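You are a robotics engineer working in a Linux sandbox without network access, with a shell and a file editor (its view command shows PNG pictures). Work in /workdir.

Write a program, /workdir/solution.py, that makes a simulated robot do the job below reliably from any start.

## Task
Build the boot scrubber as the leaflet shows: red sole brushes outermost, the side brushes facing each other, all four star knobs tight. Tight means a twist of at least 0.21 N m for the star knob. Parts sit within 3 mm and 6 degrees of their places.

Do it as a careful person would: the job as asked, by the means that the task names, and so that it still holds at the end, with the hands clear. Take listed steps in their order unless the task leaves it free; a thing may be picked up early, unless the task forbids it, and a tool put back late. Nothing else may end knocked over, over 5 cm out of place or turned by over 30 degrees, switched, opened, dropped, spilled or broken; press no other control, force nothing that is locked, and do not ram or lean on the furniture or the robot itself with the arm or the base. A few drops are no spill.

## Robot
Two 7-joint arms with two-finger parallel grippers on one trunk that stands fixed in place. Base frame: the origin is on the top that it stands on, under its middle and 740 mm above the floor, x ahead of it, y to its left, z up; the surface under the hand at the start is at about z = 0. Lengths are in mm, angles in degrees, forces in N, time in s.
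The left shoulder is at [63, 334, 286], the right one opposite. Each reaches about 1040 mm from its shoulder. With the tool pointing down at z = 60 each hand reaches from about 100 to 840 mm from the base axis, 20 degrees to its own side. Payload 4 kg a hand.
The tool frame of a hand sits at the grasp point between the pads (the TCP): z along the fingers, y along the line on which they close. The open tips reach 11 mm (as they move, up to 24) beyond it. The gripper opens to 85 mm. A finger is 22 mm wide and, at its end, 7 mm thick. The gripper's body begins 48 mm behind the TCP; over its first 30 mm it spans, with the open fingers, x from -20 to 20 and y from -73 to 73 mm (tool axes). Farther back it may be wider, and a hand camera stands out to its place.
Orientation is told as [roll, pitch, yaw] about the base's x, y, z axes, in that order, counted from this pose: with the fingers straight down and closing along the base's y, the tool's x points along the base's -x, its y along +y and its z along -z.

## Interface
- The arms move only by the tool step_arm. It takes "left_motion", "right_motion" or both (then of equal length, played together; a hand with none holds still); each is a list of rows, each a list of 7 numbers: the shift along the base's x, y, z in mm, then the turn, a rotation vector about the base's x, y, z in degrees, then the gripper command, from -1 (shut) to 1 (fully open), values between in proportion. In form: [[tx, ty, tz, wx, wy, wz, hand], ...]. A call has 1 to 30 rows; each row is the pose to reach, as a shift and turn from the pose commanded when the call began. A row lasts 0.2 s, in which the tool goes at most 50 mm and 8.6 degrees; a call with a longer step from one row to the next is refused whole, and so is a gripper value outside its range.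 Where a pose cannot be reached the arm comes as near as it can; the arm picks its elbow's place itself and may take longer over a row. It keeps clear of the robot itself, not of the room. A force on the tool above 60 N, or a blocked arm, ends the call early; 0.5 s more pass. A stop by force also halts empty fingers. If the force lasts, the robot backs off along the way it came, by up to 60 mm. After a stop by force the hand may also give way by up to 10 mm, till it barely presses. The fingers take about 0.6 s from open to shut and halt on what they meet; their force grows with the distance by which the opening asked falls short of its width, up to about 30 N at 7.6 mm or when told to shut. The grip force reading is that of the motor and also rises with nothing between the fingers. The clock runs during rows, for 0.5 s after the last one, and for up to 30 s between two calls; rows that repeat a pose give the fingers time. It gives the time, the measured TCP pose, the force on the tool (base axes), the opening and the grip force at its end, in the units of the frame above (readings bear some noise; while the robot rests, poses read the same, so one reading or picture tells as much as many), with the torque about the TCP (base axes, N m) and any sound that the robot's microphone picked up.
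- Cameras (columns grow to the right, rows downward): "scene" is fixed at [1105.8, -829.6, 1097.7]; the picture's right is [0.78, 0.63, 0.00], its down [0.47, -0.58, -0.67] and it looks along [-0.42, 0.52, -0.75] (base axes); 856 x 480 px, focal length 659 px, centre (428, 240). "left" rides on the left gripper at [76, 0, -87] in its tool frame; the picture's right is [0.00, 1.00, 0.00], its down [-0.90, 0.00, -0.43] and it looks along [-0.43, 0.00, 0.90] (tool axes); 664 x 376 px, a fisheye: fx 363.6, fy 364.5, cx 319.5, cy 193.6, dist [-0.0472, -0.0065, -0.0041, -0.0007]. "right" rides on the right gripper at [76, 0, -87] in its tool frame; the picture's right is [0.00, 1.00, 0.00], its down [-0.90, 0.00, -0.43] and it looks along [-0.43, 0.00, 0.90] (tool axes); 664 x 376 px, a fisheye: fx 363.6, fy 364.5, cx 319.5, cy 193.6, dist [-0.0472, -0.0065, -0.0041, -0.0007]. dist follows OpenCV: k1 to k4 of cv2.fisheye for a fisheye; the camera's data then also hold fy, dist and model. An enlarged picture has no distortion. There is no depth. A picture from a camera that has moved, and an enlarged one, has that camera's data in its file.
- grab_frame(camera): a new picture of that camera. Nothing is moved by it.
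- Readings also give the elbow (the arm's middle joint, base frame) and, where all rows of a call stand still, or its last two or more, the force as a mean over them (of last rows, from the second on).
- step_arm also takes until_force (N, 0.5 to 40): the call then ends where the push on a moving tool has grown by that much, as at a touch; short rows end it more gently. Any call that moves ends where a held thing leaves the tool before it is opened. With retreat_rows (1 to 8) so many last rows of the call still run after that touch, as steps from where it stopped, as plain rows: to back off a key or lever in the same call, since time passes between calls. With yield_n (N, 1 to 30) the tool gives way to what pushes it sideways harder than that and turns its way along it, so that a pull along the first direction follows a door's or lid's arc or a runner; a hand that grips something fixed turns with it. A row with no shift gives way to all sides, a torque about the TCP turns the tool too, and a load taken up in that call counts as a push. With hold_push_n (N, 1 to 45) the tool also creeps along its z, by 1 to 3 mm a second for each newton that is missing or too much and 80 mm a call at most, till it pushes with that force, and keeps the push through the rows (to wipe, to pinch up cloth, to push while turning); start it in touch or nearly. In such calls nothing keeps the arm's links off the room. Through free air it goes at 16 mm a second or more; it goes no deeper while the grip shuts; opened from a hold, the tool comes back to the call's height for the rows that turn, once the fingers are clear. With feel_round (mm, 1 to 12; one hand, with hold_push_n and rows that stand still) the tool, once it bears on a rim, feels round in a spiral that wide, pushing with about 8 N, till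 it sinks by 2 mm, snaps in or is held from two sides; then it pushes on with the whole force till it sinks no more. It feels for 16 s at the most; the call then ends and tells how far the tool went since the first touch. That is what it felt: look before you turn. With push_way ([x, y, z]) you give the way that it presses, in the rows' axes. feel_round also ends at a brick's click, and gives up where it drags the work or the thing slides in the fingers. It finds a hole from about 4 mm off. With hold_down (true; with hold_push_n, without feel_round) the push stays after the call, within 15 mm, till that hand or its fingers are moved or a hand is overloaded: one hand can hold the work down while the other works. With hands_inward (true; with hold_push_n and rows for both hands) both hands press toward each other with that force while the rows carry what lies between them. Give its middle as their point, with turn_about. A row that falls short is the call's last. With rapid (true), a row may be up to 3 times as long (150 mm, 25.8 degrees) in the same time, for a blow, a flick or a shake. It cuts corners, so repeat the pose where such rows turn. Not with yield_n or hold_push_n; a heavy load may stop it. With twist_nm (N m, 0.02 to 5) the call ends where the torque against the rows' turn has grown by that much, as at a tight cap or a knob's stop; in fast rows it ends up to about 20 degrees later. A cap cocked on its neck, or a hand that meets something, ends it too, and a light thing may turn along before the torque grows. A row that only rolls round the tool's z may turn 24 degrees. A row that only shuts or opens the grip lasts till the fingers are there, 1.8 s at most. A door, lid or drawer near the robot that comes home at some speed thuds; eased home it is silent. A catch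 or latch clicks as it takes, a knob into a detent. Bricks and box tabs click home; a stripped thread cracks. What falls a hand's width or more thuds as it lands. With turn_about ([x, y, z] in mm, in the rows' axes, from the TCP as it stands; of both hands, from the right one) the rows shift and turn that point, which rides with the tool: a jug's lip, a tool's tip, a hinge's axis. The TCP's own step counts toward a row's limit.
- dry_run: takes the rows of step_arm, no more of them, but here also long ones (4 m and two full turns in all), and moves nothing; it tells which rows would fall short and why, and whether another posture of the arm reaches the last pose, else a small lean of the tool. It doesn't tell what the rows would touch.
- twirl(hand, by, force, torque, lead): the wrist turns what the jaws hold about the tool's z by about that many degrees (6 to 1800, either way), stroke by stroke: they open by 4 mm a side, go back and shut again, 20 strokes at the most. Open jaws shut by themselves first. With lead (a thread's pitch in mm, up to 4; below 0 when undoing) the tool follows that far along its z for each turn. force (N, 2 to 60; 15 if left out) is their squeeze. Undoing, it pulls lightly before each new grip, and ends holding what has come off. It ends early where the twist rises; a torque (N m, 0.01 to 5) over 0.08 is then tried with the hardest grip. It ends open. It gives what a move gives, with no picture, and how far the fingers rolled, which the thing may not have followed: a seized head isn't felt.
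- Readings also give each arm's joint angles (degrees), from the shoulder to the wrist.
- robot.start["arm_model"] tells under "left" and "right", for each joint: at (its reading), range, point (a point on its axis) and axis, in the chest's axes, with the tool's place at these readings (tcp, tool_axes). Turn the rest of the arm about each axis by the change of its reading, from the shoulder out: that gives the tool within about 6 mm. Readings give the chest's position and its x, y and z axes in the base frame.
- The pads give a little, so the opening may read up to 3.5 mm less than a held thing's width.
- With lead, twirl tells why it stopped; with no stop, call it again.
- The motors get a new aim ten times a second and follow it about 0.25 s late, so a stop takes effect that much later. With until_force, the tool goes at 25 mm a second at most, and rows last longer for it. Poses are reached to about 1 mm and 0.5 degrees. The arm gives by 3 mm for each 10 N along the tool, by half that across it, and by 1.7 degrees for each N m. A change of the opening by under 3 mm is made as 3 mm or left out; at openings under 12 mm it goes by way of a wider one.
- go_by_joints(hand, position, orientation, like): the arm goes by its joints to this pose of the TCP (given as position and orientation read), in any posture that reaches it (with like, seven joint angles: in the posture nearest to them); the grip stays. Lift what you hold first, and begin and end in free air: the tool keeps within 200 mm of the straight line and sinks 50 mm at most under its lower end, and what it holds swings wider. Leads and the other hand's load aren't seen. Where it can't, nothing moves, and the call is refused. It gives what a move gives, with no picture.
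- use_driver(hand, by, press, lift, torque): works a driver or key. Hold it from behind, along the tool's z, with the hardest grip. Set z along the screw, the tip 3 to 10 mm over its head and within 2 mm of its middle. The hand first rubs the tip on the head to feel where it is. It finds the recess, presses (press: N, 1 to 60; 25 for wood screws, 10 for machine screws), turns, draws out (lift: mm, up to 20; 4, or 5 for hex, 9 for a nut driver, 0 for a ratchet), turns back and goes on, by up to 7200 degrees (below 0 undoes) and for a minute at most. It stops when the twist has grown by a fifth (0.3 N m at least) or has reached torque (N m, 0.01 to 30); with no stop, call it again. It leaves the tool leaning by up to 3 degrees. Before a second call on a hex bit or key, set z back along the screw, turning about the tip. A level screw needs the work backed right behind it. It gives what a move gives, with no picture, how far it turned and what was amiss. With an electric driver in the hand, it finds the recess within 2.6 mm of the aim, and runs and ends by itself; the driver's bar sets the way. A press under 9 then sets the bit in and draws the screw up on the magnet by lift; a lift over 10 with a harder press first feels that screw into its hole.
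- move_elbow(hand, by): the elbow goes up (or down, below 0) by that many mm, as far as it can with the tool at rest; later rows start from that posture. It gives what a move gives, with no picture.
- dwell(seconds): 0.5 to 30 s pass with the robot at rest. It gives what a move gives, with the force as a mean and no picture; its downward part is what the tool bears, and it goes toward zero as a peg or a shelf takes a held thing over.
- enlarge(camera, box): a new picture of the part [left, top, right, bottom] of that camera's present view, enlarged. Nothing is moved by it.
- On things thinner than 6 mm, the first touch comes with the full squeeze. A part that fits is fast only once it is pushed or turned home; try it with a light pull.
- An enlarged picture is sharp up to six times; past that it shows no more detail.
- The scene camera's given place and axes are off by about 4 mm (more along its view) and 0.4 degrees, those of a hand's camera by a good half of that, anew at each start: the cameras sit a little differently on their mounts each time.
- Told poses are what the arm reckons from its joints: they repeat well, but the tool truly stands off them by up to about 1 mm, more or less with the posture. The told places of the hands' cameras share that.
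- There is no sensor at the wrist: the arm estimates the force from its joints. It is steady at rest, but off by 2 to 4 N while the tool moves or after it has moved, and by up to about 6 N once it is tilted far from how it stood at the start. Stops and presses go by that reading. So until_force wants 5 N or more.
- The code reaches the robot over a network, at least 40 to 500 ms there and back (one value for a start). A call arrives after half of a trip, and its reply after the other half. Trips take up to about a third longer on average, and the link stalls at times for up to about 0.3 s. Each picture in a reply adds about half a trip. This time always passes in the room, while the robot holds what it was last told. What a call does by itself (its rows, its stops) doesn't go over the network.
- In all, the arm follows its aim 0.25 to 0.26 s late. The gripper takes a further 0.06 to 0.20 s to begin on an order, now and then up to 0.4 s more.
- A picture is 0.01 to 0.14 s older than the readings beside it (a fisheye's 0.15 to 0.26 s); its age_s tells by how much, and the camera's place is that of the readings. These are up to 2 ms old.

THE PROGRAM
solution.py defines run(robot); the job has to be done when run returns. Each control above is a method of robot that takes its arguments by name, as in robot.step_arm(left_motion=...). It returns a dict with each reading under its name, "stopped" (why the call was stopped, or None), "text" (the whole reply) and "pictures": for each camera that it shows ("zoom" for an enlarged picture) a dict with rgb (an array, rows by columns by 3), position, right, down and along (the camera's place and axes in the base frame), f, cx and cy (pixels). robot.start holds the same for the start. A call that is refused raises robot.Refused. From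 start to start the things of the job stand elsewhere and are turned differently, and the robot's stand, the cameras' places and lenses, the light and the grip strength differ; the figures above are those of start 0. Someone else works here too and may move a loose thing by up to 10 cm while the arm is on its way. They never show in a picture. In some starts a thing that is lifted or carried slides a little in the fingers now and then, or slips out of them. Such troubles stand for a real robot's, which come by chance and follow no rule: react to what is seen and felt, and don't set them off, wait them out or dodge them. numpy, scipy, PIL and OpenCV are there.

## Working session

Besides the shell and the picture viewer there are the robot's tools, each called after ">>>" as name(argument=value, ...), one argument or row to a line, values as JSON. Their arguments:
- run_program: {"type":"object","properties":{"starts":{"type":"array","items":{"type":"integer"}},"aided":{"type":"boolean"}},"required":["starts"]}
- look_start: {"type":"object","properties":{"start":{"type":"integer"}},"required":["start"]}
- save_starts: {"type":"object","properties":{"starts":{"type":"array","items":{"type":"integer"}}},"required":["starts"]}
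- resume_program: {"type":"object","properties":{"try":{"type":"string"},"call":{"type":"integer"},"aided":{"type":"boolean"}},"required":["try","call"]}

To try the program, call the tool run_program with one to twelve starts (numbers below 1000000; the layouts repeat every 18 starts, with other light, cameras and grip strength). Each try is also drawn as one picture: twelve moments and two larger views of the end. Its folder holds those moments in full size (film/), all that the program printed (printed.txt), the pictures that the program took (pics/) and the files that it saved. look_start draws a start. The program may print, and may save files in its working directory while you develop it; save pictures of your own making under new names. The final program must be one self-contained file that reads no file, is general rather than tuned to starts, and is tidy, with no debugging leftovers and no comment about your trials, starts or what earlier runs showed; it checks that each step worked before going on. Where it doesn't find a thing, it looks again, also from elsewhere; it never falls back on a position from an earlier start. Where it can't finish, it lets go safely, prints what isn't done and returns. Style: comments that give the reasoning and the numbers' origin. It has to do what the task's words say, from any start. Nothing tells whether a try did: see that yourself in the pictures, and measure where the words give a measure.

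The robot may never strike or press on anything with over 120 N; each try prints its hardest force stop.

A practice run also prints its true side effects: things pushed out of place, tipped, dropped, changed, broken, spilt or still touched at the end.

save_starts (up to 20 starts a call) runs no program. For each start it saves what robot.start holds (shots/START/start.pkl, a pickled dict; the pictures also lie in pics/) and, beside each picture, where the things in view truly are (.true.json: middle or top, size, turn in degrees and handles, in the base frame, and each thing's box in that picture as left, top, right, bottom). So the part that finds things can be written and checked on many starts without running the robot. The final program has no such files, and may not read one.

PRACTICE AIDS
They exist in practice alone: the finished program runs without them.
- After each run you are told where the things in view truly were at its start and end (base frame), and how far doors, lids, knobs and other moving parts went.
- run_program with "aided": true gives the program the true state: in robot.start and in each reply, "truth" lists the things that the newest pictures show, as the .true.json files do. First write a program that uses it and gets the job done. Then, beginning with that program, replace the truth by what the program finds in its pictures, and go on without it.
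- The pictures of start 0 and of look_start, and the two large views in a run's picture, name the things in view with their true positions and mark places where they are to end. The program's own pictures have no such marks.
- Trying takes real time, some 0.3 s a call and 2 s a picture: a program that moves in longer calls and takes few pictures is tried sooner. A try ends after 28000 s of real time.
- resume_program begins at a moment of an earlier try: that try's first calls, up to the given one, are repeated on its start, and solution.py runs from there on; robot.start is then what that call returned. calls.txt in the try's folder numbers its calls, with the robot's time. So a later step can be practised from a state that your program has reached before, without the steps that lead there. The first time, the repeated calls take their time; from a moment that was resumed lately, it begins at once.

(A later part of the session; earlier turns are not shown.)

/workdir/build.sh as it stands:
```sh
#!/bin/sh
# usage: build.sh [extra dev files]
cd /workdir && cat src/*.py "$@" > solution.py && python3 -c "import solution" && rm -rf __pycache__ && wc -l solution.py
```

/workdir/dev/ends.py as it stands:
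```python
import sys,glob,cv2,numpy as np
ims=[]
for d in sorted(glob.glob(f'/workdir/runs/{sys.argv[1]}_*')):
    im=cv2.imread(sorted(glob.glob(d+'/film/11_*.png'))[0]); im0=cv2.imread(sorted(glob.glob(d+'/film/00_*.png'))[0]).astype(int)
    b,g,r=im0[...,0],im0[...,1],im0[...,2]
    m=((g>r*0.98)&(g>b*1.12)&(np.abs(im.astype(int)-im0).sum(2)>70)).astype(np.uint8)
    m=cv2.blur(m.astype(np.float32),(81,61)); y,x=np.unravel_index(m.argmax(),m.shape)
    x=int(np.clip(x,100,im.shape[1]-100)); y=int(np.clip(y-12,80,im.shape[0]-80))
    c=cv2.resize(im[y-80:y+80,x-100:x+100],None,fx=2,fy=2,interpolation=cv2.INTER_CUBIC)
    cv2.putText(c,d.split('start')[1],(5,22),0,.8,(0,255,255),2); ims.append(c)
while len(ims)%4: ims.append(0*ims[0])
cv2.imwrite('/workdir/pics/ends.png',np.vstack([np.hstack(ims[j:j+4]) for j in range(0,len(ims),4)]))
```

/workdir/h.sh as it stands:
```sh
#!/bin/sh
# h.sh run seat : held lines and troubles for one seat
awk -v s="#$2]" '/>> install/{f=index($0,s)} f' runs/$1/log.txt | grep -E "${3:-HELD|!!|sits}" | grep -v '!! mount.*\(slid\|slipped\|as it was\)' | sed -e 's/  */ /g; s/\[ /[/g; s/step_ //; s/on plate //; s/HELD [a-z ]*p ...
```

```bash
cd /workdir && cp solution_027.py.bak solution.py; grep -c "scraper bar doesn't go in" runs/0{18,19,24,25,27}_*/printed.txt | grep -v ":0"; echo; for r in 028_start102 028_start107; do ./h.sh $r 4 "HELD|sits|!!|measure_plate" 130;  ./h.sh $r 5 "HELD|sits|!!|measure_plate" 130; done; echo; ./h.sh 028_start107 1 "!!|strays|inspect|set_down|pull" 170; ./h.sh 028_start107 3 "!!|strays|inspect|set_down|pull" 170
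```

```text
runs/018_start37/printed.txt:1
runs/018_start38/printed.txt:3
runs/018_start44/printed.txt:1
runs/019_start57/printed.txt:1
runs/024_start57/printed.txt:1
runs/027_start102/printed.txt:2
runs/027_start107/printed.txt:1

 186 [-0.1 -0.2 0 0 0 0.3] <-0.5 3.8 144.4 r0.1 p0.2 y90.3> q [1. 0.45] w 5.0
 measure_plate [pic186] -> True pic186 plate <524.1 -17.2 -0.3 r0.0 p0 y-0.0> 
 189 [0 -0.1 0 0 0 0.1] <123.1 -0.2 47.3 r-0.3 p0.1 y89.9> q [0.97 0.45] w 5.0
 measure_plate [pic189] -> True pic189 plate <524.3 -17.5 -0.1 r0 p0 y0.1> 
 192 [-0.1 -0.1 0 0 0 0.2] <122.9 -0.1 23.0 r-0.3 p0.1 y89.9> q [0.97 0.45] w 5.0
 194 [0 -0.2 0 0 0 0.3] <123.2 0.2 9.4 r-0.3 p0.0 y89.9> q [1. 0.45] w 5.0
 sits [scraper bar#4] -> True pic199 [[0.22 -0.14 0.16 0 0 -0.08] 1.00]
 213 [-0.1 -0.2 0 0 0 0.3] <-1.1 3.7 144.8 r0 p-0.2 y90.2> q [1. 0.45] w 5.0
 measure_plate [pic213] -> True pic213 plate <524.1 -17.3 -0.5 r0.0 p0 y-0.0> 
 216 [0 -0.3 0 0 0 0.3] <-122.8 -0.5 47.9 r0 p0.2 y89.8> q [1. 0.45] w 5.0
 measure_plate [pic216] -> True pic216 plate <524.1 -17.4 -0.8 r0 p0 y-0.1> 
 219 [0 -0.3 0 0 0 0.4] <-123.0 -0.1 22.6 r0.0 p0.2 y89.9> q [1. 0.45] w 5.0
 221 [0 -0.2 0 0 0 0.3] <-122.6 0.5 9.9 r-0.3 p-0.2 y90.0> q [1. 0.45] w 5.0
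 sits [scraper bar#5] -> True pic226 [[0.37 -0.33 0.21 0 0 -0.02] 1.00]
 258 [-0.1 0 0 0 0 0 ] <-0.3 4.7 145.4 r-0.2 p-0.2 y90.2> q [1. 0.45] w 4.9
 measure_plate [pic258] -> True pic258 plate <576.0 -7.8 -0.6 r0.0 p0 y-3.8> 
 261 [-0.1 0.1 0 0 0 -0.1] <123.4 -0.1 47.9 r0.1 p0.2 y90.1> q [0.97 0.45] w 4.9
 measure_plate [pic261] -> True pic261 plate <575.4 -8.5 -0.6 r0.0 p0.0 y-3.8> 
 264 [-0.1 0.1 0 0 0 -0.2] <123.1 0.2 22.6 r0.1 p0.1 y90.0> q [1. 0.45] w 4.9
 266 [0 0.1 0 0 0 -0.1] <123.0 0.3 9.4 r-0.3 p-0.1 y90.0> q [1. 0.45] w 4.9
 sits [scraper bar#4] -> True pic271 [[0.68 -0.45 0.16 0 0 0.02] 1.00]
 284 [-0.1 -0.1 0 0 0 0 ] <0.1 4.7 143.8 r-0.4 p0.1 y90.1> q [0.97 0.45] w 4.9
 measure_plate [pic284] -> True pic284 plate <576.0 -8.1 -0.7 r0.0 p0 y-3.7> 
 287 [0.1 -0.1 0 0 0 0 ] <-123.5 0.2 48.1 r0.1 p0.1 y89.9> q [0.91 0.45] w 4.9
 measure_plate [pic287] -> True pic287 plate <576.1 -7.7 -0.5 r0.0 p0 y-3.7> 
 290 [0.1 -0.1 0 0 0 0.1] <-123.1 0.2 23.4 r0.2 p0.0 y89.8> q [0.88 0.45] w 4.9
 292 [0 0 0 0 0 -0.2] <-122.8 0.3 9.4 r-0.1 p-0.1 y89.9> q [0.85 0.45] w 4.9
 sits [scraper bar#5] -> True pic301 [[0.36 -0.81 0.81 0 0 -0.13] 1.00]

 inspect [black sole brush <537.5 -287.3 4.0 r0 p-0.2 y90.5>] -> <537.3 -287.6 5.0 r0 p0.0 y90.4> pic97 
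 inspect [black sole brush <537.3 -287.6 5.0 r0 p0.0 y90.4>] -> None pic103 
 inspect [black sole brush <711.6 -286.0 4.2 r0.0 p-0.1 y90.4>] -> <711.3 -286.6 5.0 r0 p0.0 y90.4> pic106 
 !! watch the black sole brush has slipped from the fingers
>> set_down [<710.8 -287.2 5.0 r0 p0.0 y90.5>] call 118
 strays [pic126 black sole brush] -> [] pic126 
 inspect [black sole brush <609.0 -310.7 4.5 r0 p0.2 y82.7>] -> <608.4 -311.3 5.0 r0.0 p0.0 y82.8> pic139 
 inspect [red sole brush <653.9 -286.5 4.1 r0.0 p-0.5 y90.5>] -> <652.8 -287.2 5.0 r0.0 p0.0 y90.4> pic197 
 !! mount the right hand ended 259 mm short (stopped in row 4 (right hand): the held thing left the tool; the commanded pose is now the measured one)
 strays [pic209 red sole brush] -> [] pic209 
 inspect [red sole brush <652.3 -287.1 3.8 r0.0 p-0.7 y92.4>] -> <651.9 -287.2 5.0 r0 p0.0 y92.3> pic222 
```

```bash
cd /workdir && ./build.sh && md5sum solution.py && grep -l -i "crack" runs/*/log.txt | wc -l; grep -h -o "heard: [a-z ,]*" runs/0{18,19,24,25}_*/log.txt | sort | uniq -c
```

```text
1346 solution.py
eb3d7ad21df3955d7c1233aaa8c85b27  solution.py
0
      1 heard: thud
```

>>> run_program(
  starts=[112,113,114,115,116,117,118,119,120,121,122,123],
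)

```text
start 112: the program ran to its end; ended at 1777 s after 797 calls; force stops 0; side effects: none; picture: runs/029_start112/film.png
truly, at the start (base frame, mm): scrubber plate middle [490.0, -11.0, 53.0], turned 95.0 degrees; red sole brush middle [541.0, -284.0, 24.0], turned 91.0 degrees; black sole brush middle [599.0, -283.0, 24.0], turned 91.0 degrees; black sole brush middle [425.0, -286.0, 24.0], turned 91.0 degrees; red sole brush middle [483.0, -285.0, 24.0], turned 91.0 degrees; scraper bar middle [369.0, -290.0, 27.0], turned 91.0 degrees; clamp bar middle [618.0, 274.0, 17.0], turned 90.0 degrees; side brush middle [488.0, 273.0, 23.0], turned 90.0 degrees; scraper bar middle [329.0, -290.0, 27.0], turned 91.0 degrees; clamp bar middle [564.0, 274.0, 17.0], turned 90.0 degrees; side brush middle [388.0, 273.0, 23.0], turned 90.0 degrees; spacer sleeve middle [594.0, -433.0, 20.0], turned 91.0 degrees; spacer sleeve middle [524.0, -434.0, 20.0], turned 91.0 degrees; spacer sleeve middle [454.0, -435.0, 20.0], turned 91.0 degrees; spacer sleeve middle [384.0, -436.0, 20.0], turned 91.0 degrees; star knob middle [607.0, 432.0, 14.0], turned 90.0 degrees
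truly, at the end (base frame, mm): scrubber plate middle [491.0, -11.0, 53.0], turned 95.0 degrees; red sole brush middle [560.0, -5.0, 28.0], turned 95.0 degrees; black sole brush middle [468.0, -13.0, 28.0], turned 94.0 degrees; black sole brush middle [513.0, -9.0, 28.0], turned 95.0 degrees; red sole brush middle [422.0, -16.0, 28.0], turned 95.0 degrees; scraper bar middle [613.0, -1.0, 31.0], turned 94.0 degrees; clamp bar middle [483.0, 82.0, 27.0], turned -175.0 degrees; side brush middle [496.0, -87.0, 79.0], turned 5.0 degrees; scraper bar middle [368.0, -21.0, 31.0], turned 95.0 degrees; clamp bar middle [499.0, -104.0, 27.0], turned -175.0 degrees; side brush middle [485.0, 66.0, 79.0], turned -175.0 degrees; spacer sleeve middle [582.0, 90.0, 46.0], turned 32.0 degrees; spacer sleeve middle [383.0, 74.0, 46.0], turned 44.0 degrees; spacer sleeve middle [597.0, -96.0, 46.0], turned 18.0 degrees; spacer sleeve middle [398.0, -112.0, 46.0], turned 8.0 degrees; star knob middle [398.0, -112.0, 106.0], turned -110.0 degrees
Part 3 of 18: the right hand ended 254 mm short (stopped in row 5 (right hand): the held thing left the tool; the commanded pose is now the measured one).
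The boot scrubber is built.

start 113: the program ran to its end; ended at 2307 s after 947 calls; force stops 0; side effects: none; picture: runs/029_start113/film.png
truly, at the start (base frame, mm): scrubber plate middle [458.0, 45.0, 53.0], turned 90.0 degrees; red sole brush middle [563.0, -236.0, 24.0], turned 88.0 degrees; black sole brush middle [621.0, -238.0, 24.0], turned 88.0 degrees; black sole brush middle [447.0, -233.0, 24.0], turned 88.0 degrees; red sole brush middle [505.0, -235.0, 24.0], turned 88.0 degrees; scraper bar middle [391.0, -235.0, 27.0], turned 88.0 degrees; clamp bar middle [608.0, 310.0, 17.0], turned 90.0 degrees; side brush middle [478.0, 310.0, 23.0], turned 90.0 degrees; scraper bar middle [351.0, -234.0, 27.0], turned 88.0 degrees; clamp bar middle [554.0, 310.0, 17.0], turned 90.0 degrees; side brush middle [378.0, 310.0, 23.0], turned 90.0 degrees; spacer sleeve middle [610.0, -388.0, 20.0], turned 88.0 degrees; spacer sleeve middle [540.0, -386.0, 20.0], turned 88.0 degrees; spacer sleeve middle [470.0, -384.0, 20.0], turned 88.0 degrees; spacer sleeve middle [400.0, -382.0, 20.0], turned 88.0 degrees; star knob middle [598.0, 468.0, 14.0], turned 90.0 degrees
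truly, at the end (base frame, mm): scrubber plate middle [458.0, 45.0, 53.0], turned 90.0 degrees; red sole brush middle [389.0, 45.0, 28.0], turned 90.0 degrees; black sole brush middle [435.0, 45.0, 28.0], turned 90.0 degrees; black sole brush middle [481.0, 45.0, 28.0], turned 90.0 degrees; red sole brush middle [527.0, 45.0, 28.0], turned 90.0 degrees; scraper bar middle [581.0, 44.0, 31.0], turned 90.0 degrees; clamp bar middle [458.0, 137.0, 27.0], turned 180.0 degrees; side brush middle [458.0, -32.0, 79.0], turned 0.0 degrees; scraper bar middle [335.0, 44.0, 31.0], turned 90.0 degrees; clamp bar middle [459.0, -49.0, 27.0], turned -180.0 degrees; side brush middle [457.0, 122.0, 79.0], turned 180.0 degrees; spacer sleeve middle [358.0, -49.0, 46.0], turned 41.0 degrees; spacer sleeve middle [558.0, 137.0, 46.0], turned 41.0 degrees; spacer sleeve middle [358.0, 138.0, 46.0], turned 54.0 degrees; spacer sleeve middle [558.0, -48.0, 46.0], turned 27.0 degrees; star knob middle [358.0, -48.0, 106.0], turned -97.0 degrees
Part 6 of 18: the scraper bar has slid in the fingers.
Part 6 of 18: the scraper bar doesn't go in.
Part 7 of 18: the left hand ended 185 mm short (stopped in row 4 (left hand): the held thing left the tool; the commanded pose is now the measured one).
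The boot scrubber is built.

start 114: the program ran to its end; ended at 1829 s after 744 calls; force stops 0; side effects: none; picture: runs/029_start114/film.png
truly, at the start (base frame, mm): scrubber plate middle [465.0, -6.0, 53.0], turned 86.0 degrees; red sole brush middle [552.0, -284.0, 24.0], turned 94.0 degrees; black sole brush middle [609.0, -280.0, 24.0], turned 94.0 degrees; black sole brush middle [436.0, -291.0, 24.0], turned 94.0 degrees; red sole brush middle [494.0, -287.0, 24.0], turned 94.0 degrees; scraper bar middle [380.0, -298.0, 27.0], turned 94.0 degrees; clamp bar middle [614.0, 263.0, 17.0], turned 88.0 degrees; side brush middle [484.0, 267.0, 23.0], turned 88.0 degrees; scraper bar middle [340.0, -301.0, 27.0], turned 94.0 degrees; clamp bar middle [560.0, 265.0, 17.0], turned 88.0 degrees; side brush middle [384.0, 270.0, 23.0], turned 88.0 degrees; spacer sleeve middle [612.0, -430.0, 20.0], turned 94.0 degrees; spacer sleeve middle [542.0, -435.0, 20.0], turned 94.0 degrees; spacer sleeve middle [473.0, -439.0, 20.0], turned 94.0 degrees; spacer sleeve middle [403.0, -444.0, 20.0], turned 94.0 degrees; star knob middle [609.0, 421.0, 14.0], turned 88.0 degrees
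truly, at the end (base frame, mm): scrubber plate middle [465.0, -6.0, 53.0], turned 86.0 degrees; red sole brush middle [397.0, -1.0, 28.0], turned 86.0 degrees; black sole brush middle [443.0, -4.0, 28.0], turned 86.0 degrees; black sole brush middle [489.0, -8.0, 28.0], turned 86.0 degrees; red sole brush middle [534.0, -12.0, 28.0], turned 86.0 degrees; scraper bar middle [588.0, -16.0, 31.0], turned 85.0 degrees; clamp bar middle [472.0, 87.0, 27.0], turned 175.0 degrees; side brush middle [459.0, -82.0, 79.0], turned -4.0 degrees; scraper bar middle [343.0, 3.0, 31.0], turned 86.0 degrees; clamp bar middle [459.0, -99.0, 27.0], turned 175.0 degrees; side brush middle [471.0, 70.0, 79.0], turned 176.0 degrees; spacer sleeve middle [373.0, 94.0, 46.0], turned 66.0 degrees; spacer sleeve middle [573.0, 78.0, 46.0], turned 52.0 degrees; spacer sleeve middle [558.0, -106.0, 46.0], turned 36.0 degrees; spacer sleeve middle [359.0, -91.0, 46.0], turned 52.0 degrees; star knob middle [358.0, -92.0, 106.0], turned -99.0 degrees
The boot scrubber is built.

start 115: the program ran to its end; ended at 1588 s after 836 calls; force stops 0; side effects: none; picture: runs/029_start115/film.png
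truly, at the start (base frame, mm): scrubber plate middle [516.0, -10.0, 53.0], turned 84.0 degrees; red sole brush middle [564.0, -290.0, 24.0], turned 91.0 degrees; black sole brush middle [622.0, -289.0, 24.0], turned 91.0 degrees; black sole brush middle [448.0, -292.0, 24.0], turned 91.0 degrees; red sole brush middle [506.0, -291.0, 24.0], turned 91.0 degrees; scraper bar middle [392.0, -296.0, 27.0], turned 91.0 degrees; clamp bar middle [619.0, 282.0, 17.0], turned 91.0 degrees; side brush middle [489.0, 279.0, 23.0], turned 91.0 degrees; scraper bar middle [352.0, -297.0, 27.0], turned 91.0 degrees; clamp bar middle [565.0, 281.0, 17.0], turned 91.0 degrees; side brush middle [389.0, 277.0, 23.0], turned 91.0 degrees; spacer sleeve middle [618.0, -439.0, 20.0], turned 91.0 degrees; spacer sleeve middle [548.0, -440.0, 20.0], turned 91.0 degrees; spacer sleeve middle [478.0, -442.0, 20.0], turned 91.0 degrees; spacer sleeve middle [408.0, -443.0, 20.0], turned 91.0 degrees; star knob middle [606.0, 440.0, 14.0], turned 91.0 degrees
truly, at the end (base frame, mm): scrubber plate middle [516.0, -10.0, 53.0], turned 84.0 degrees; red sole brush middle [447.0, -3.0, 28.0], turned 84.0 degrees; black sole brush middle [494.0, -7.0, 28.0], turned 84.0 degrees; black sole brush middle [539.0, -12.0, 28.0], turned 84.0 degrees; red sole brush middle [585.0, -17.0, 28.0], turned 84.0 degrees; scraper bar middle [638.0, -23.0, 31.0], turned 84.0 degrees; clamp bar middle [619.0, 282.0, 17.0], turned 91.0 degrees; side brush middle [489.0, 279.0, 23.0], turned 91.0 degrees; scraper bar middle [294.0, -300.0, 3.0], turned 89.0 degrees; clamp bar middle [565.0, 281.0, 17.0], turned 91.0 degrees; side brush middle [389.0, 277.0, 23.0], turned 91.0 degrees; spacer sleeve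 middle [618.0, -439.0, 20.0], turned 91.0 degrees; spacer sleeve middle [548.0, -441.0, 20.0], turned 91.0 degrees; spacer sleeve middle [478.0, -442.0, 20.0], turned 91.0 degrees; spacer sleeve middle [408.0, -443.0, 20.0], turned 91.0 degrees; star knob middle [606.0, 440.0, 14.0], turned 91.0 degrees
Part 5 of 18: the right hand ended 276 mm short (stopped in row 4 (right hand): the held thing left the tool; the commanded pose is now the measured one).
Part 6 of 18: no scraper bar is to be had.
Part 6 of 18: no scraper bar is to be had.
Part 6 of 18: no scraper bar is to be had.
Part 6 of 18: no scraper bar is to be had.
Part 6 of 18: no scraper bar is to be had.
Part 6 of 18: no scraper bar is to be had.
Part 6 of 18: no scraper bar is to be had.
Part 6 of 18: no scraper bar is to be had.
Part 6 of 18: no scraper bar is to be had.
Part 6 of 18: no scraper bar is to be had.
Stopped: the scraper bar couldn't be fitted.
Not done: scraper bar, clamp bar, clamp bar, spacer sleeve, spacer sleeve, spacer sleeve, spacer sleeve, side brush, side brush, star knob, star knob, star knob, star knob.

start 116: the program ran to its end; ended at 1855 s after 792 calls; force stops 0; side effects: none; picture: runs/029_start116/film.png
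truly, at the start (base frame, mm): scrubber plate middle [513.0, -13.0, 53.0], turned -92.0 degrees; red sole brush middle [550.0, -285.0, 24.0], turned 88.0 degrees; black sole brush middle [608.0, -288.0, 24.0], turned 88.0 degrees; black sole brush middle [434.0, -281.0, 24.0], turned 88.0 degrees; red sole brush middle [492.0, -283.0, 24.0], turned 88.0 degrees; scraper bar middle [378.0, -282.0, 27.0], turned 88.0 degrees; clamp bar middle [608.0, 260.0, 17.0], turned 90.0 degrees; side brush middle [478.0, 260.0, 23.0], turned 90.0 degrees; scraper bar middle [338.0, -280.0, 27.0], turned 88.0 degrees; clamp bar middle [554.0, 260.0, 17.0], turned 90.0 degrees; side brush middle [378.0, 260.0, 23.0], turned 90.0 degrees; spacer sleeve middle [595.0, -437.0, 20.0], turned 88.0 degrees; spacer sleeve middle [525.0, -434.0, 20.0], turned 88.0 degrees; spacer sleeve middle [455.0, -432.0, 20.0], turned 88.0 degrees; spacer sleeve middle [385.0, -429.0, 20.0], turned 88.0 degrees; star knob middle [598.0, 418.0, 14.0], turned 90.0 degrees
truly, at the end (base frame, mm): scrubber plate middle [513.0, -13.0, 53.0], turned -92.0 degrees; red sole brush middle [445.0, -10.0, 28.0], turned 88.0 degrees; black sole brush middle [491.0, -12.0, 28.0], turned 88.0 degrees; black sole brush middle [537.0, -13.0, 28.0], turned 88.0 degrees; red sole brush middle [582.0, -15.0, 28.0], turned 89.0 degrees; scraper bar middle [390.0, -8.0, 31.0], turned 88.0 degrees; clamp bar middle [516.0, 81.0, 27.0], turned 178.0 degrees; side brush middle [511.0, -89.0, 79.0], turned -2.0 degrees; scraper bar middle [636.0, -16.0, 31.0], turned 88.0 degrees; clamp bar middle [512.0, -106.0, 27.0], turned 178.0 degrees; side brush middle [516.0, 64.0, 79.0], turned 178.0 degrees; spacer sleeve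 middle [616.0, 77.0, 46.0], turned 35.0 degrees; spacer sleeve middle [416.0, 83.0, 46.0], turned 49.0 degrees; spacer sleeve middle [611.0, -109.0, 46.0], turned 22.0 degrees; spacer sleeve middle [411.0, -102.0, 46.0], turned 33.0 degrees; star knob middle [616.0, 77.0, 106.0], turned -165.0 degrees
The boot scrubber is built.

start 117: the program ran to its end; ended at 1784 s after 756 calls; force stops 0; side effects: none; picture: runs/029_start117/film.png
truly, at the start (base frame, mm): scrubber plate middle [466.0, -17.0, 53.0], turned 88.0 degrees; red sole brush middle [552.0, -286.0, 24.0], turned 92.0 degrees; black sole brush middle [610.0, -284.0, 24.0], turned 92.0 degrees; black sole brush middle [436.0, -291.0, 24.0], turned 92.0 degrees; red sole brush middle [494.0, -288.0, 24.0], turned 92.0 degrees; scraper bar middle [380.0, -296.0, 27.0], turned 92.0 degrees; clamp bar middle [611.0, 284.0, 17.0], turned 95.0 degrees; side brush middle [481.0, 273.0, 23.0], turned 95.0 degrees; scraper bar middle [340.0, -298.0, 27.0], turned 92.0 degrees; clamp bar middle [557.0, 279.0, 17.0], turned 95.0 degrees; side brush middle [381.0, 264.0, 23.0], turned 95.0 degrees; spacer sleeve middle [609.0, -434.0, 20.0], turned 92.0 degrees; spacer sleeve middle [539.0, -437.0, 20.0], turned 92.0 degrees; spacer sleeve middle [469.0, -440.0, 20.0], turned 92.0 degrees; spacer sleeve middle [399.0, -442.0, 20.0], turned 92.0 degrees; star knob middle [587.0, 440.0, 14.0], turned 95.0 degrees
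truly, at the end (base frame, mm): scrubber plate middle [466.0, -17.0, 53.0], turned 88.0 degrees; red sole brush middle [396.0, -15.0, 28.0], turned 88.0 degrees; black sole brush middle [443.0, -16.0, 28.0], turned 88.0 degrees; black sole brush middle [489.0, -17.0, 28.0], turned 88.0 degrees; red sole brush middle [535.0, -19.0, 28.0], turned 88.0 degrees; scraper bar middle [343.0, -13.0, 31.0], turned 88.0 degrees; clamp bar middle [469.0, 75.0, 27.0], turned 178.0 degrees; side brush middle [463.0, -94.0, 79.0], turned -2.0 degrees; scraper bar middle [588.0, -21.0, 31.0], turned 88.0 degrees; clamp bar middle [463.0, -111.0, 27.0], turned 178.0 degrees; side brush middle [468.0, 59.0, 79.0], turned 179.0 degrees; spacer sleeve middle [363.0, -107.0, 46.0], turned 44.0 degrees; spacer sleeve middle [569.0, 73.0, 46.0], turned 47.0 degrees; spacer sleeve middle [369.0, 79.0, 46.0], turned 59.0 degrees; spacer sleeve middle [563.0, -113.0, 46.0], turned 34.0 degrees; star knob middle [363.0, -107.0, 106.0], turned -110.0 degrees
The boot scrubber is built.

start 118: the program ran to its end; ended at 1925 s after 794 calls; force stops 0; side effects: none; picture: runs/029_start118/film.png
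truly, at the start (base frame, mm): scrubber plate middle [511.0, -23.0, 53.0], turned 91.0 degrees; red sole brush middle [549.0, -301.0, 24.0], turned 87.0 degrees; black sole brush middle [607.0, -304.0, 24.0], turned 87.0 degrees; black sole brush middle [414.0, -291.0, 24.0], turned -92.0 degrees; red sole brush middle [491.0, -298.0, 24.0], turned 87.0 degrees; scraper bar middle [377.0, -295.0, 27.0], turned 87.0 degrees; clamp bar middle [626.0, 263.0, 17.0], turned 88.0 degrees; side brush middle [496.0, 267.0, 23.0], turned 88.0 degrees; scraper bar middle [337.0, -293.0, 27.0], turned 87.0 degrees; clamp bar middle [572.0, 265.0, 17.0], turned 88.0 degrees; side brush middle [396.0, 270.0, 23.0], turned 88.0 degrees; spacer sleeve middle [592.0, -454.0, 20.0], turned 87.0 degrees; spacer sleeve middle [522.0, -450.0, 20.0], turned 87.0 degrees; spacer sleeve middle [452.0, -446.0, 20.0], turned 87.0 degrees; spacer sleeve middle [382.0, -443.0, 20.0], turned 87.0 degrees; star knob middle [620.0, 421.0, 14.0], turned 88.0 degrees
truly, at the end (base frame, mm): scrubber plate middle [511.0, -23.0, 53.0], turned 91.0 degrees; red sole brush middle [443.0, -23.0, 28.0], turned 91.0 degrees; black sole brush middle [535.0, -23.0, 28.0], turned 91.0 degrees; black sole brush middle [489.0, -23.0, 28.0], turned -89.0 degrees; red sole brush middle [581.0, -22.0, 28.0], turned 91.0 degrees; scraper bar middle [635.0, -22.0, 31.0], turned 91.0 degrees; clamp bar middle [510.0, 69.0, 27.0], turned -179.0 degrees; side brush middle [512.0, -99.0, 79.0], turned 1.0 degrees; scraper bar middle [389.0, -24.0, 31.0], turned 91.0 degrees; clamp bar middle [514.0, -116.0, 27.0], turned -179.0 degrees; side brush middle [511.0, 54.0, 79.0], turned -179.0 degrees; spacer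 sleeve middle [610.0, 71.0, 46.0], turned 30.0 degrees; spacer sleeve middle [411.0, 69.0, 46.0], turned 44.0 degrees; spacer sleeve middle [613.0, -114.0, 46.0], turned 15.0 degrees; spacer sleeve middle [413.0, -117.0, 46.0], turned 25.0 degrees; star knob middle [613.0, -115.0, 106.0], turned 123.0 degrees
The boot scrubber is built.

start 119: the program ran to its end; ended at 2132 s after 889 calls; force stops 0; side effects: none; picture: runs/029_start119/film.png
truly, at the start (base frame, mm): scrubber plate middle [513.0, 34.0, 53.0], turned 92.0 degrees; red sole brush middle [558.0, -238.0, 24.0], turned 90.0 degrees; black sole brush middle [616.0, -238.0, 24.0], turned 90.0 degrees; black sole brush middle [442.0, -238.0, 24.0], turned 90.0 degrees; red sole brush middle [500.0, -238.0, 24.0], turned 90.0 degrees; scraper bar middle [386.0, -241.0, 27.0], turned 90.0 degrees; clamp bar middle [620.0, 324.0, 17.0], turned 91.0 degrees; side brush middle [490.0, 322.0, 23.0], turned 91.0 degrees; scraper bar middle [346.0, -241.0, 27.0], turned 90.0 degrees; clamp bar middle [566.0, 323.0, 17.0], turned 91.0 degrees; side brush middle [390.0, 320.0, 23.0], turned 91.0 degrees; spacer sleeve middle [609.0, -388.0, 20.0], turned 90.0 degrees; spacer sleeve middle [539.0, -388.0, 20.0], turned 90.0 degrees; spacer sleeve middle [469.0, -388.0, 20.0], turned 90.0 degrees; spacer sleeve middle [399.0, -388.0, 20.0], turned 90.0 degrees; star knob middle [607.0, 482.0, 14.0], turned 91.0 degrees
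truly, at the end (base frame, mm): scrubber plate middle [513.0, 34.0, 53.0], turned 92.0 degrees; red sole brush middle [444.0, 32.0, 28.0], turned 92.0 degrees; black sole brush middle [490.0, 34.0, 28.0], turned 92.0 degrees; black sole brush middle [536.0, 35.0, 28.0], turned 92.0 degrees; red sole brush middle [582.0, 36.0, 28.0], turned 92.0 degrees; scraper bar middle [390.0, 30.0, 31.0], turned 92.0 degrees; clamp bar middle [511.0, 126.0, 27.0], turned -179.0 degrees; side brush middle [516.0, -43.0, 79.0], turned 2.0 degrees; scraper bar middle [636.0, 37.0, 31.0], turned 92.0 degrees; clamp bar middle [517.0, -60.0, 27.0], turned -179.0 degrees; side brush middle [510.0, 110.0, 79.0], turned -178.0 degrees; spacer sleeve middle [610.0, 129.0, 46.0], turned 37.0 degrees; spacer sleeve middle [410.0, 124.0, 46.0], turned 50.0 degrees; spacer sleeve middle [616.0, -56.0, 46.0], turned 24.0 degrees; spacer sleeve middle [417.0, -62.0, 46.0], turned 33.0 degrees; star knob middle [616.0, -56.0, 106.0], turned -138.0 degrees
Part 14 of 18: the side brush isn't to be seen as it was taken.
The boot scrubber is built.

start 120: the program ran to its end; ended at 1928 s after 797 calls; force stops 0; side effects: none; picture: runs/029_start120/film.png
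truly, at the start (base frame, mm): scrubber plate middle [524.0, -17.0, 53.0], turned 90.0 degrees; red sole brush middle [541.0, -292.0, 24.0], turned 91.0 degrees; black sole brush middle [599.0, -291.0, 24.0], turned 91.0 degrees; black sole brush middle [425.0, -293.0, 24.0], turned 91.0 degrees; red sole brush middle [483.0, -293.0, 24.0], turned 91.0 degrees; scraper bar middle [369.0, -297.0, 27.0], turned 91.0 degrees; clamp bar middle [610.0, 292.0, 17.0], turned 94.0 degrees; side brush middle [480.0, 282.0, 23.0], turned 94.0 degrees; scraper bar middle [329.0, -298.0, 27.0], turned 91.0 degrees; clamp bar middle [556.0, 288.0, 17.0], turned 94.0 degrees; side brush middle [381.0, 274.0, 23.0], turned 94.0 degrees; spacer sleeve middle [594.0, -441.0, 20.0], turned 91.0 degrees; spacer sleeve middle [524.0, -442.0, 20.0], turned 91.0 degrees; spacer sleeve middle [454.0, -443.0, 20.0], turned 91.0 degrees; spacer sleeve middle [384.0, -444.0, 20.0], turned 91.0 degrees; star knob middle [588.0, 449.0, 14.0], turned 94.0 degrees
truly, at the end (base frame, mm): scrubber plate middle [524.0, -17.0, 53.0], turned 90.0 degrees; red sole brush middle [593.0, -16.0, 28.0], turned 90.0 degrees; black sole brush middle [501.0, -16.0, 28.0], turned 90.0 degrees; black sole brush middle [546.0, -17.0, 28.0], turned 90.0 degrees; red sole brush middle [455.0, -16.0, 28.0], turned 90.0 degrees; scraper bar middle [401.0, -16.0, 31.0], turned 90.0 degrees; clamp bar middle [524.0, 77.0, 27.0], turned -180.0 degrees; side brush middle [524.0, -93.0, 79.0], turned 0.0 degrees; scraper bar middle [646.0, -16.0, 31.0], turned 90.0 degrees; clamp bar middle [524.0, -109.0, 27.0], turned 180.0 degrees; side brush middle [524.0, 60.0, 79.0], turned -180.0 degrees; spacer sleeve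 middle [624.0, 76.0, 46.0], turned 37.0 degrees; spacer sleeve middle [424.0, 76.0, 46.0], turned 50.0 degrees; spacer sleeve middle [624.0, -109.0, 46.0], turned 22.0 degrees; spacer sleeve middle [424.0, -110.0, 46.0], turned 33.0 degrees; star knob middle [624.0, 76.0, 106.0], turned -102.0 degrees
The boot scrubber is built.

start 121: the program ran to its end; ended at 1893 s after 799 calls; force stops 0; side effects: none; picture: runs/029_start121/film.png
truly, at the start (base frame, mm): scrubber plate middle [570.0, -53.0, 53.0], turned 89.0 degrees; red sole brush middle [615.0, -317.0, 24.0], turned 91.0 degrees; black sole brush middle [673.0, -315.0, 24.0], turned 91.0 degrees; black sole brush middle [499.0, -320.0, 24.0], turned 91.0 degrees; red sole brush middle [557.0, -318.0, 24.0], turned 91.0 degrees; scraper bar middle [443.0, -324.0, 27.0], turned 91.0 degrees; clamp bar middle [674.0, 239.0, 17.0], turned 93.0 degrees; side brush middle [545.0, 232.0, 23.0], turned 93.0 degrees; scraper bar middle [403.0, -325.0, 27.0], turned 91.0 degrees; clamp bar middle [621.0, 236.0, 17.0], turned 93.0 degrees; side brush middle [445.0, 227.0, 23.0], turned 93.0 degrees; spacer sleeve middle [670.0, -465.0, 20.0], turned 91.0 degrees; spacer sleeve middle [600.0, -467.0, 20.0], turned 91.0 degrees; spacer sleeve middle [530.0, -469.0, 20.0], turned 91.0 degrees; spacer sleeve middle [460.0, -471.0, 20.0], turned 91.0 degrees; star knob middle [656.0, 396.0, 14.0], turned 93.0 degrees
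truly, at the end (base frame, mm): scrubber plate middle [570.0, -54.0, 53.0], turned 90.0 degrees; red sole brush middle [502.0, -52.0, 28.0], turned 90.0 degrees; black sole brush middle [548.0, -53.0, 28.0], turned 90.0 degrees; black sole brush middle [594.0, -54.0, 28.0], turned 90.0 degrees; red sole brush middle [639.0, -54.0, 28.0], turned 90.0 degrees; scraper bar middle [693.0, -54.0, 31.0], turned 90.0 degrees; clamp bar middle [571.0, 39.0, 27.0], turned 179.0 degrees; side brush middle [570.0, -130.0, 79.0], turned 0.0 degrees; scraper bar middle [447.0, -52.0, 31.0], turned 89.0 degrees; clamp bar middle [569.0, -146.0, 27.0], turned -180.0 degrees; side brush middle [571.0, 23.0, 79.0], turned 180.0 degrees; spacer sleeve middle [671.0, 38.0, 46.0], turned 35.0 degrees; spacer sleeve middle [471.0, 40.0, 46.0], turned 46.0 degrees; spacer sleeve middle [670.0, -147.0, 46.0], turned 19.0 degrees; spacer sleeve middle [470.0, -146.0, 46.0], turned 50.0 degrees; star knob middle [470.0, -146.0, 106.0], turned -86.0 degrees
The boot scrubber is built.

start 122: the program ran to its end; ended at 2035 s after 836 calls; force stops 0; side effects: none; picture: runs/029_start122/film.png
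truly, at the start (base frame, mm): scrubber plate middle [504.0, 50.0, 53.0], turned 89.0 degrees; red sole brush middle [555.0, -255.0, 24.0], turned 92.0 degrees; black sole brush middle [613.0, -253.0, 24.0], turned 92.0 degrees; black sole brush middle [439.0, -259.0, 24.0], turned 92.0 degrees; red sole brush middle [497.0, -257.0, 24.0], turned 92.0 degrees; scraper bar middle [383.0, -264.0, 27.0], turned 92.0 degrees; clamp bar middle [612.0, 329.0, 17.0], turned 90.0 degrees; side brush middle [482.0, 329.0, 23.0], turned 90.0 degrees; scraper bar middle [343.0, -266.0, 27.0], turned 92.0 degrees; clamp bar middle [558.0, 329.0, 17.0], turned 90.0 degrees; side brush middle [382.0, 329.0, 23.0], turned 90.0 degrees; spacer sleeve middle [612.0, -403.0, 20.0], turned 92.0 degrees; spacer sleeve middle [542.0, -405.0, 20.0], turned 92.0 degrees; spacer sleeve middle [472.0, -408.0, 20.0], turned 92.0 degrees; spacer sleeve middle [402.0, -411.0, 20.0], turned 92.0 degrees; star knob middle [602.0, 487.0, 14.0], turned 90.0 degrees
truly, at the end (base frame, mm): scrubber plate middle [504.0, 50.0, 53.0], turned 89.0 degrees; red sole brush middle [435.0, 51.0, 28.0], turned 89.0 degrees; black sole brush middle [527.0, 50.0, 28.0], turned 89.0 degrees; black sole brush middle [482.0, 51.0, 28.0], turned 89.0 degrees; red sole brush middle [573.0, 49.0, 28.0], turned 89.0 degrees; scraper bar middle [628.0, 48.0, 31.0], turned 89.0 degrees; clamp bar middle [506.0, 142.0, 27.0], turned 179.0 degrees; side brush middle [503.0, -27.0, 79.0], turned -1.0 degrees; scraper bar middle [382.0, 52.0, 31.0], turned 89.0 degrees; clamp bar middle [504.0, -43.0, 27.0], turned 179.0 degrees; side brush middle [506.0, 127.0, 79.0], turned 179.0 degrees; spacer sleeve middle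 [403.0, -42.0, 46.0], turned 43.0 degrees; spacer sleeve middle [606.0, 140.0, 46.0], turned 44.0 degrees; spacer sleeve middle [405.0, 145.0, 46.0], turned 58.0 degrees; spacer sleeve middle [603.0, -45.0, 46.0], turned 52.0 degrees; star knob middle [403.0, -41.0, 106.0], turned -98.0 degrees
Part 2 of 18: the right hand ended 293 mm short (stopped in row 4 (right hand): the held thing left the tool; the commanded pose is now the measured one).
The boot scrubber is built.

start 123: the program ran to its end; ended at 1987 s after 866 calls; force stops 0; side effects: none; picture: runs/029_start123/film.png
truly, at the start (base frame, mm): scrubber plate middle [559.0, -12.0, 53.0], turned 88.0 degrees; red sole brush middle [592.0, -285.0, 24.0], turned 87.0 degrees; black sole brush middle [650.0, -288.0, 24.0], turned 87.0 degrees; black sole brush middle [476.0, -280.0, 24.0], turned 87.0 degrees; red sole brush middle [534.0, -282.0, 24.0], turned 87.0 degrees; scraper bar middle [420.0, -280.0, 27.0], turned 87.0 degrees; clamp bar middle [658.0, 260.0, 17.0], turned 90.0 degrees; side brush middle [528.0, 260.0, 23.0], turned 90.0 degrees; scraper bar middle [380.0, -278.0, 27.0], turned 87.0 degrees; clamp bar middle [604.0, 260.0, 17.0], turned 90.0 degrees; side brush middle [428.0, 260.0, 23.0], turned 90.0 degrees; spacer sleeve middle [636.0, -437.0, 20.0], turned 87.0 degrees; spacer sleeve middle [566.0, -434.0, 20.0], turned 87.0 degrees; spacer sleeve middle [496.0, -431.0, 20.0], turned 87.0 degrees; spacer sleeve middle [426.0, -428.0, 20.0], turned 87.0 degrees; star knob middle [648.0, 418.0, 14.0], turned 90.0 degrees
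truly, at the end (base frame, mm): scrubber plate middle [559.0, -12.0, 53.0], turned 88.0 degrees; red sole brush middle [491.0, -10.0, 28.0], turned 88.0 degrees; black sole brush middle [537.0, -11.0, 28.0], turned 88.0 degrees; black sole brush middle [583.0, -12.0, 28.0], turned 88.0 degrees; red sole brush middle [628.0, -14.0, 28.0], turned 88.0 degrees; scraper bar middle [683.0, -16.0, 31.0], turned 88.0 degrees; clamp bar middle [561.0, 80.0, 27.0], turned 178.0 degrees; side brush middle [557.0, -89.0, 79.0], turned -2.0 degrees; scraper bar middle [436.0, -9.0, 31.0], turned 88.0 degrees; clamp bar middle [556.0, -105.0, 27.0], turned 178.0 degrees; side brush middle [562.0, 64.0, 79.0], turned 178.0 degrees; spacer sleeve middle [662.0, 77.0, 46.0], turned 33.0 degrees; spacer sleeve middle [463.0, 84.0, 46.0], turned 45.0 degrees; spacer sleeve middle [656.0, -108.0, 46.0], turned 20.0 degrees; spacer sleeve middle [456.0, -103.0, 46.0], turned 29.0 degrees; star knob middle [662.0, 77.0, 106.0], turned -172.0 degrees
Part 6 of 18: the scraper bar doesn't go in.
Part 6 of 18: the scraper bar doesn't go in.
The boot scrubber is built.
```

```bash
cd /workdir && md5sum solution.py && python3 dev/ends.py 029 && mkdir -p keep && cp solution.py keep/solution_029.py && rm -f solution_027.py.bak; grep -n "" runs/029_start115/calls.txt | sed -n '170,200p' | cut -d: -f2 | tr '\n' ';'; ls runs/029_start115/pics | grep png | sed -n '38,62p' | tr '\n' ' '
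```

```text
eb3d7ad21df3955d7c1233aaa8c85b27  solution.py
170 249.6 s step_arm;171 250.9 s step_arm;172 251.1 s enlarge;173 254.4 s step_arm;174 256.5 s step_arm;175 256.6 s enlarge;176 258.4 s step_arm;177 259.9 s step_arm;178 260.0 s enlarge;179 263.4 s step_arm;180 264.8 s step_arm;181 265.0 s enlarge;182 266.6 s step_arm;183 268.1 s step_arm;184 269.3 s step_arm;185 271.7 s step_arm;186 273.0 s step_arm;187 273.2 s enlarge;188 275.3 s step_arm;189 276.5 s step_arm;190 276.7 s enlarge;191 278.1 s step_arm;192 279.3 s step_arm;193 279.5 s enlarge;194 283.3 s step_arm;195 285.3 s step_arm;196 285.4 s enlarge;197 291.5 s step_arm;198 292.8 s step_arm;199 293.0 s enlarge;200 294.8 s step_arm;151_zoom.png 154_zoom.png 159_zoom.png 162_zoom.png 165_zoom.png 167_zoom.png 173_zoom.png 176_zoom.png 180_zoom.png 183_zoom.png 187_zoom.png 191_zoom.png 194_zoom.png 196_zoom.png 202_zoom.png 205_zoom.png 208_zoom.png 212_zoom.png 218_zoom.png 221_zoom.png 225_zoom.png 228_zoom.png 231_zoom.png 235_zoom.png 238_zoom.png 
```

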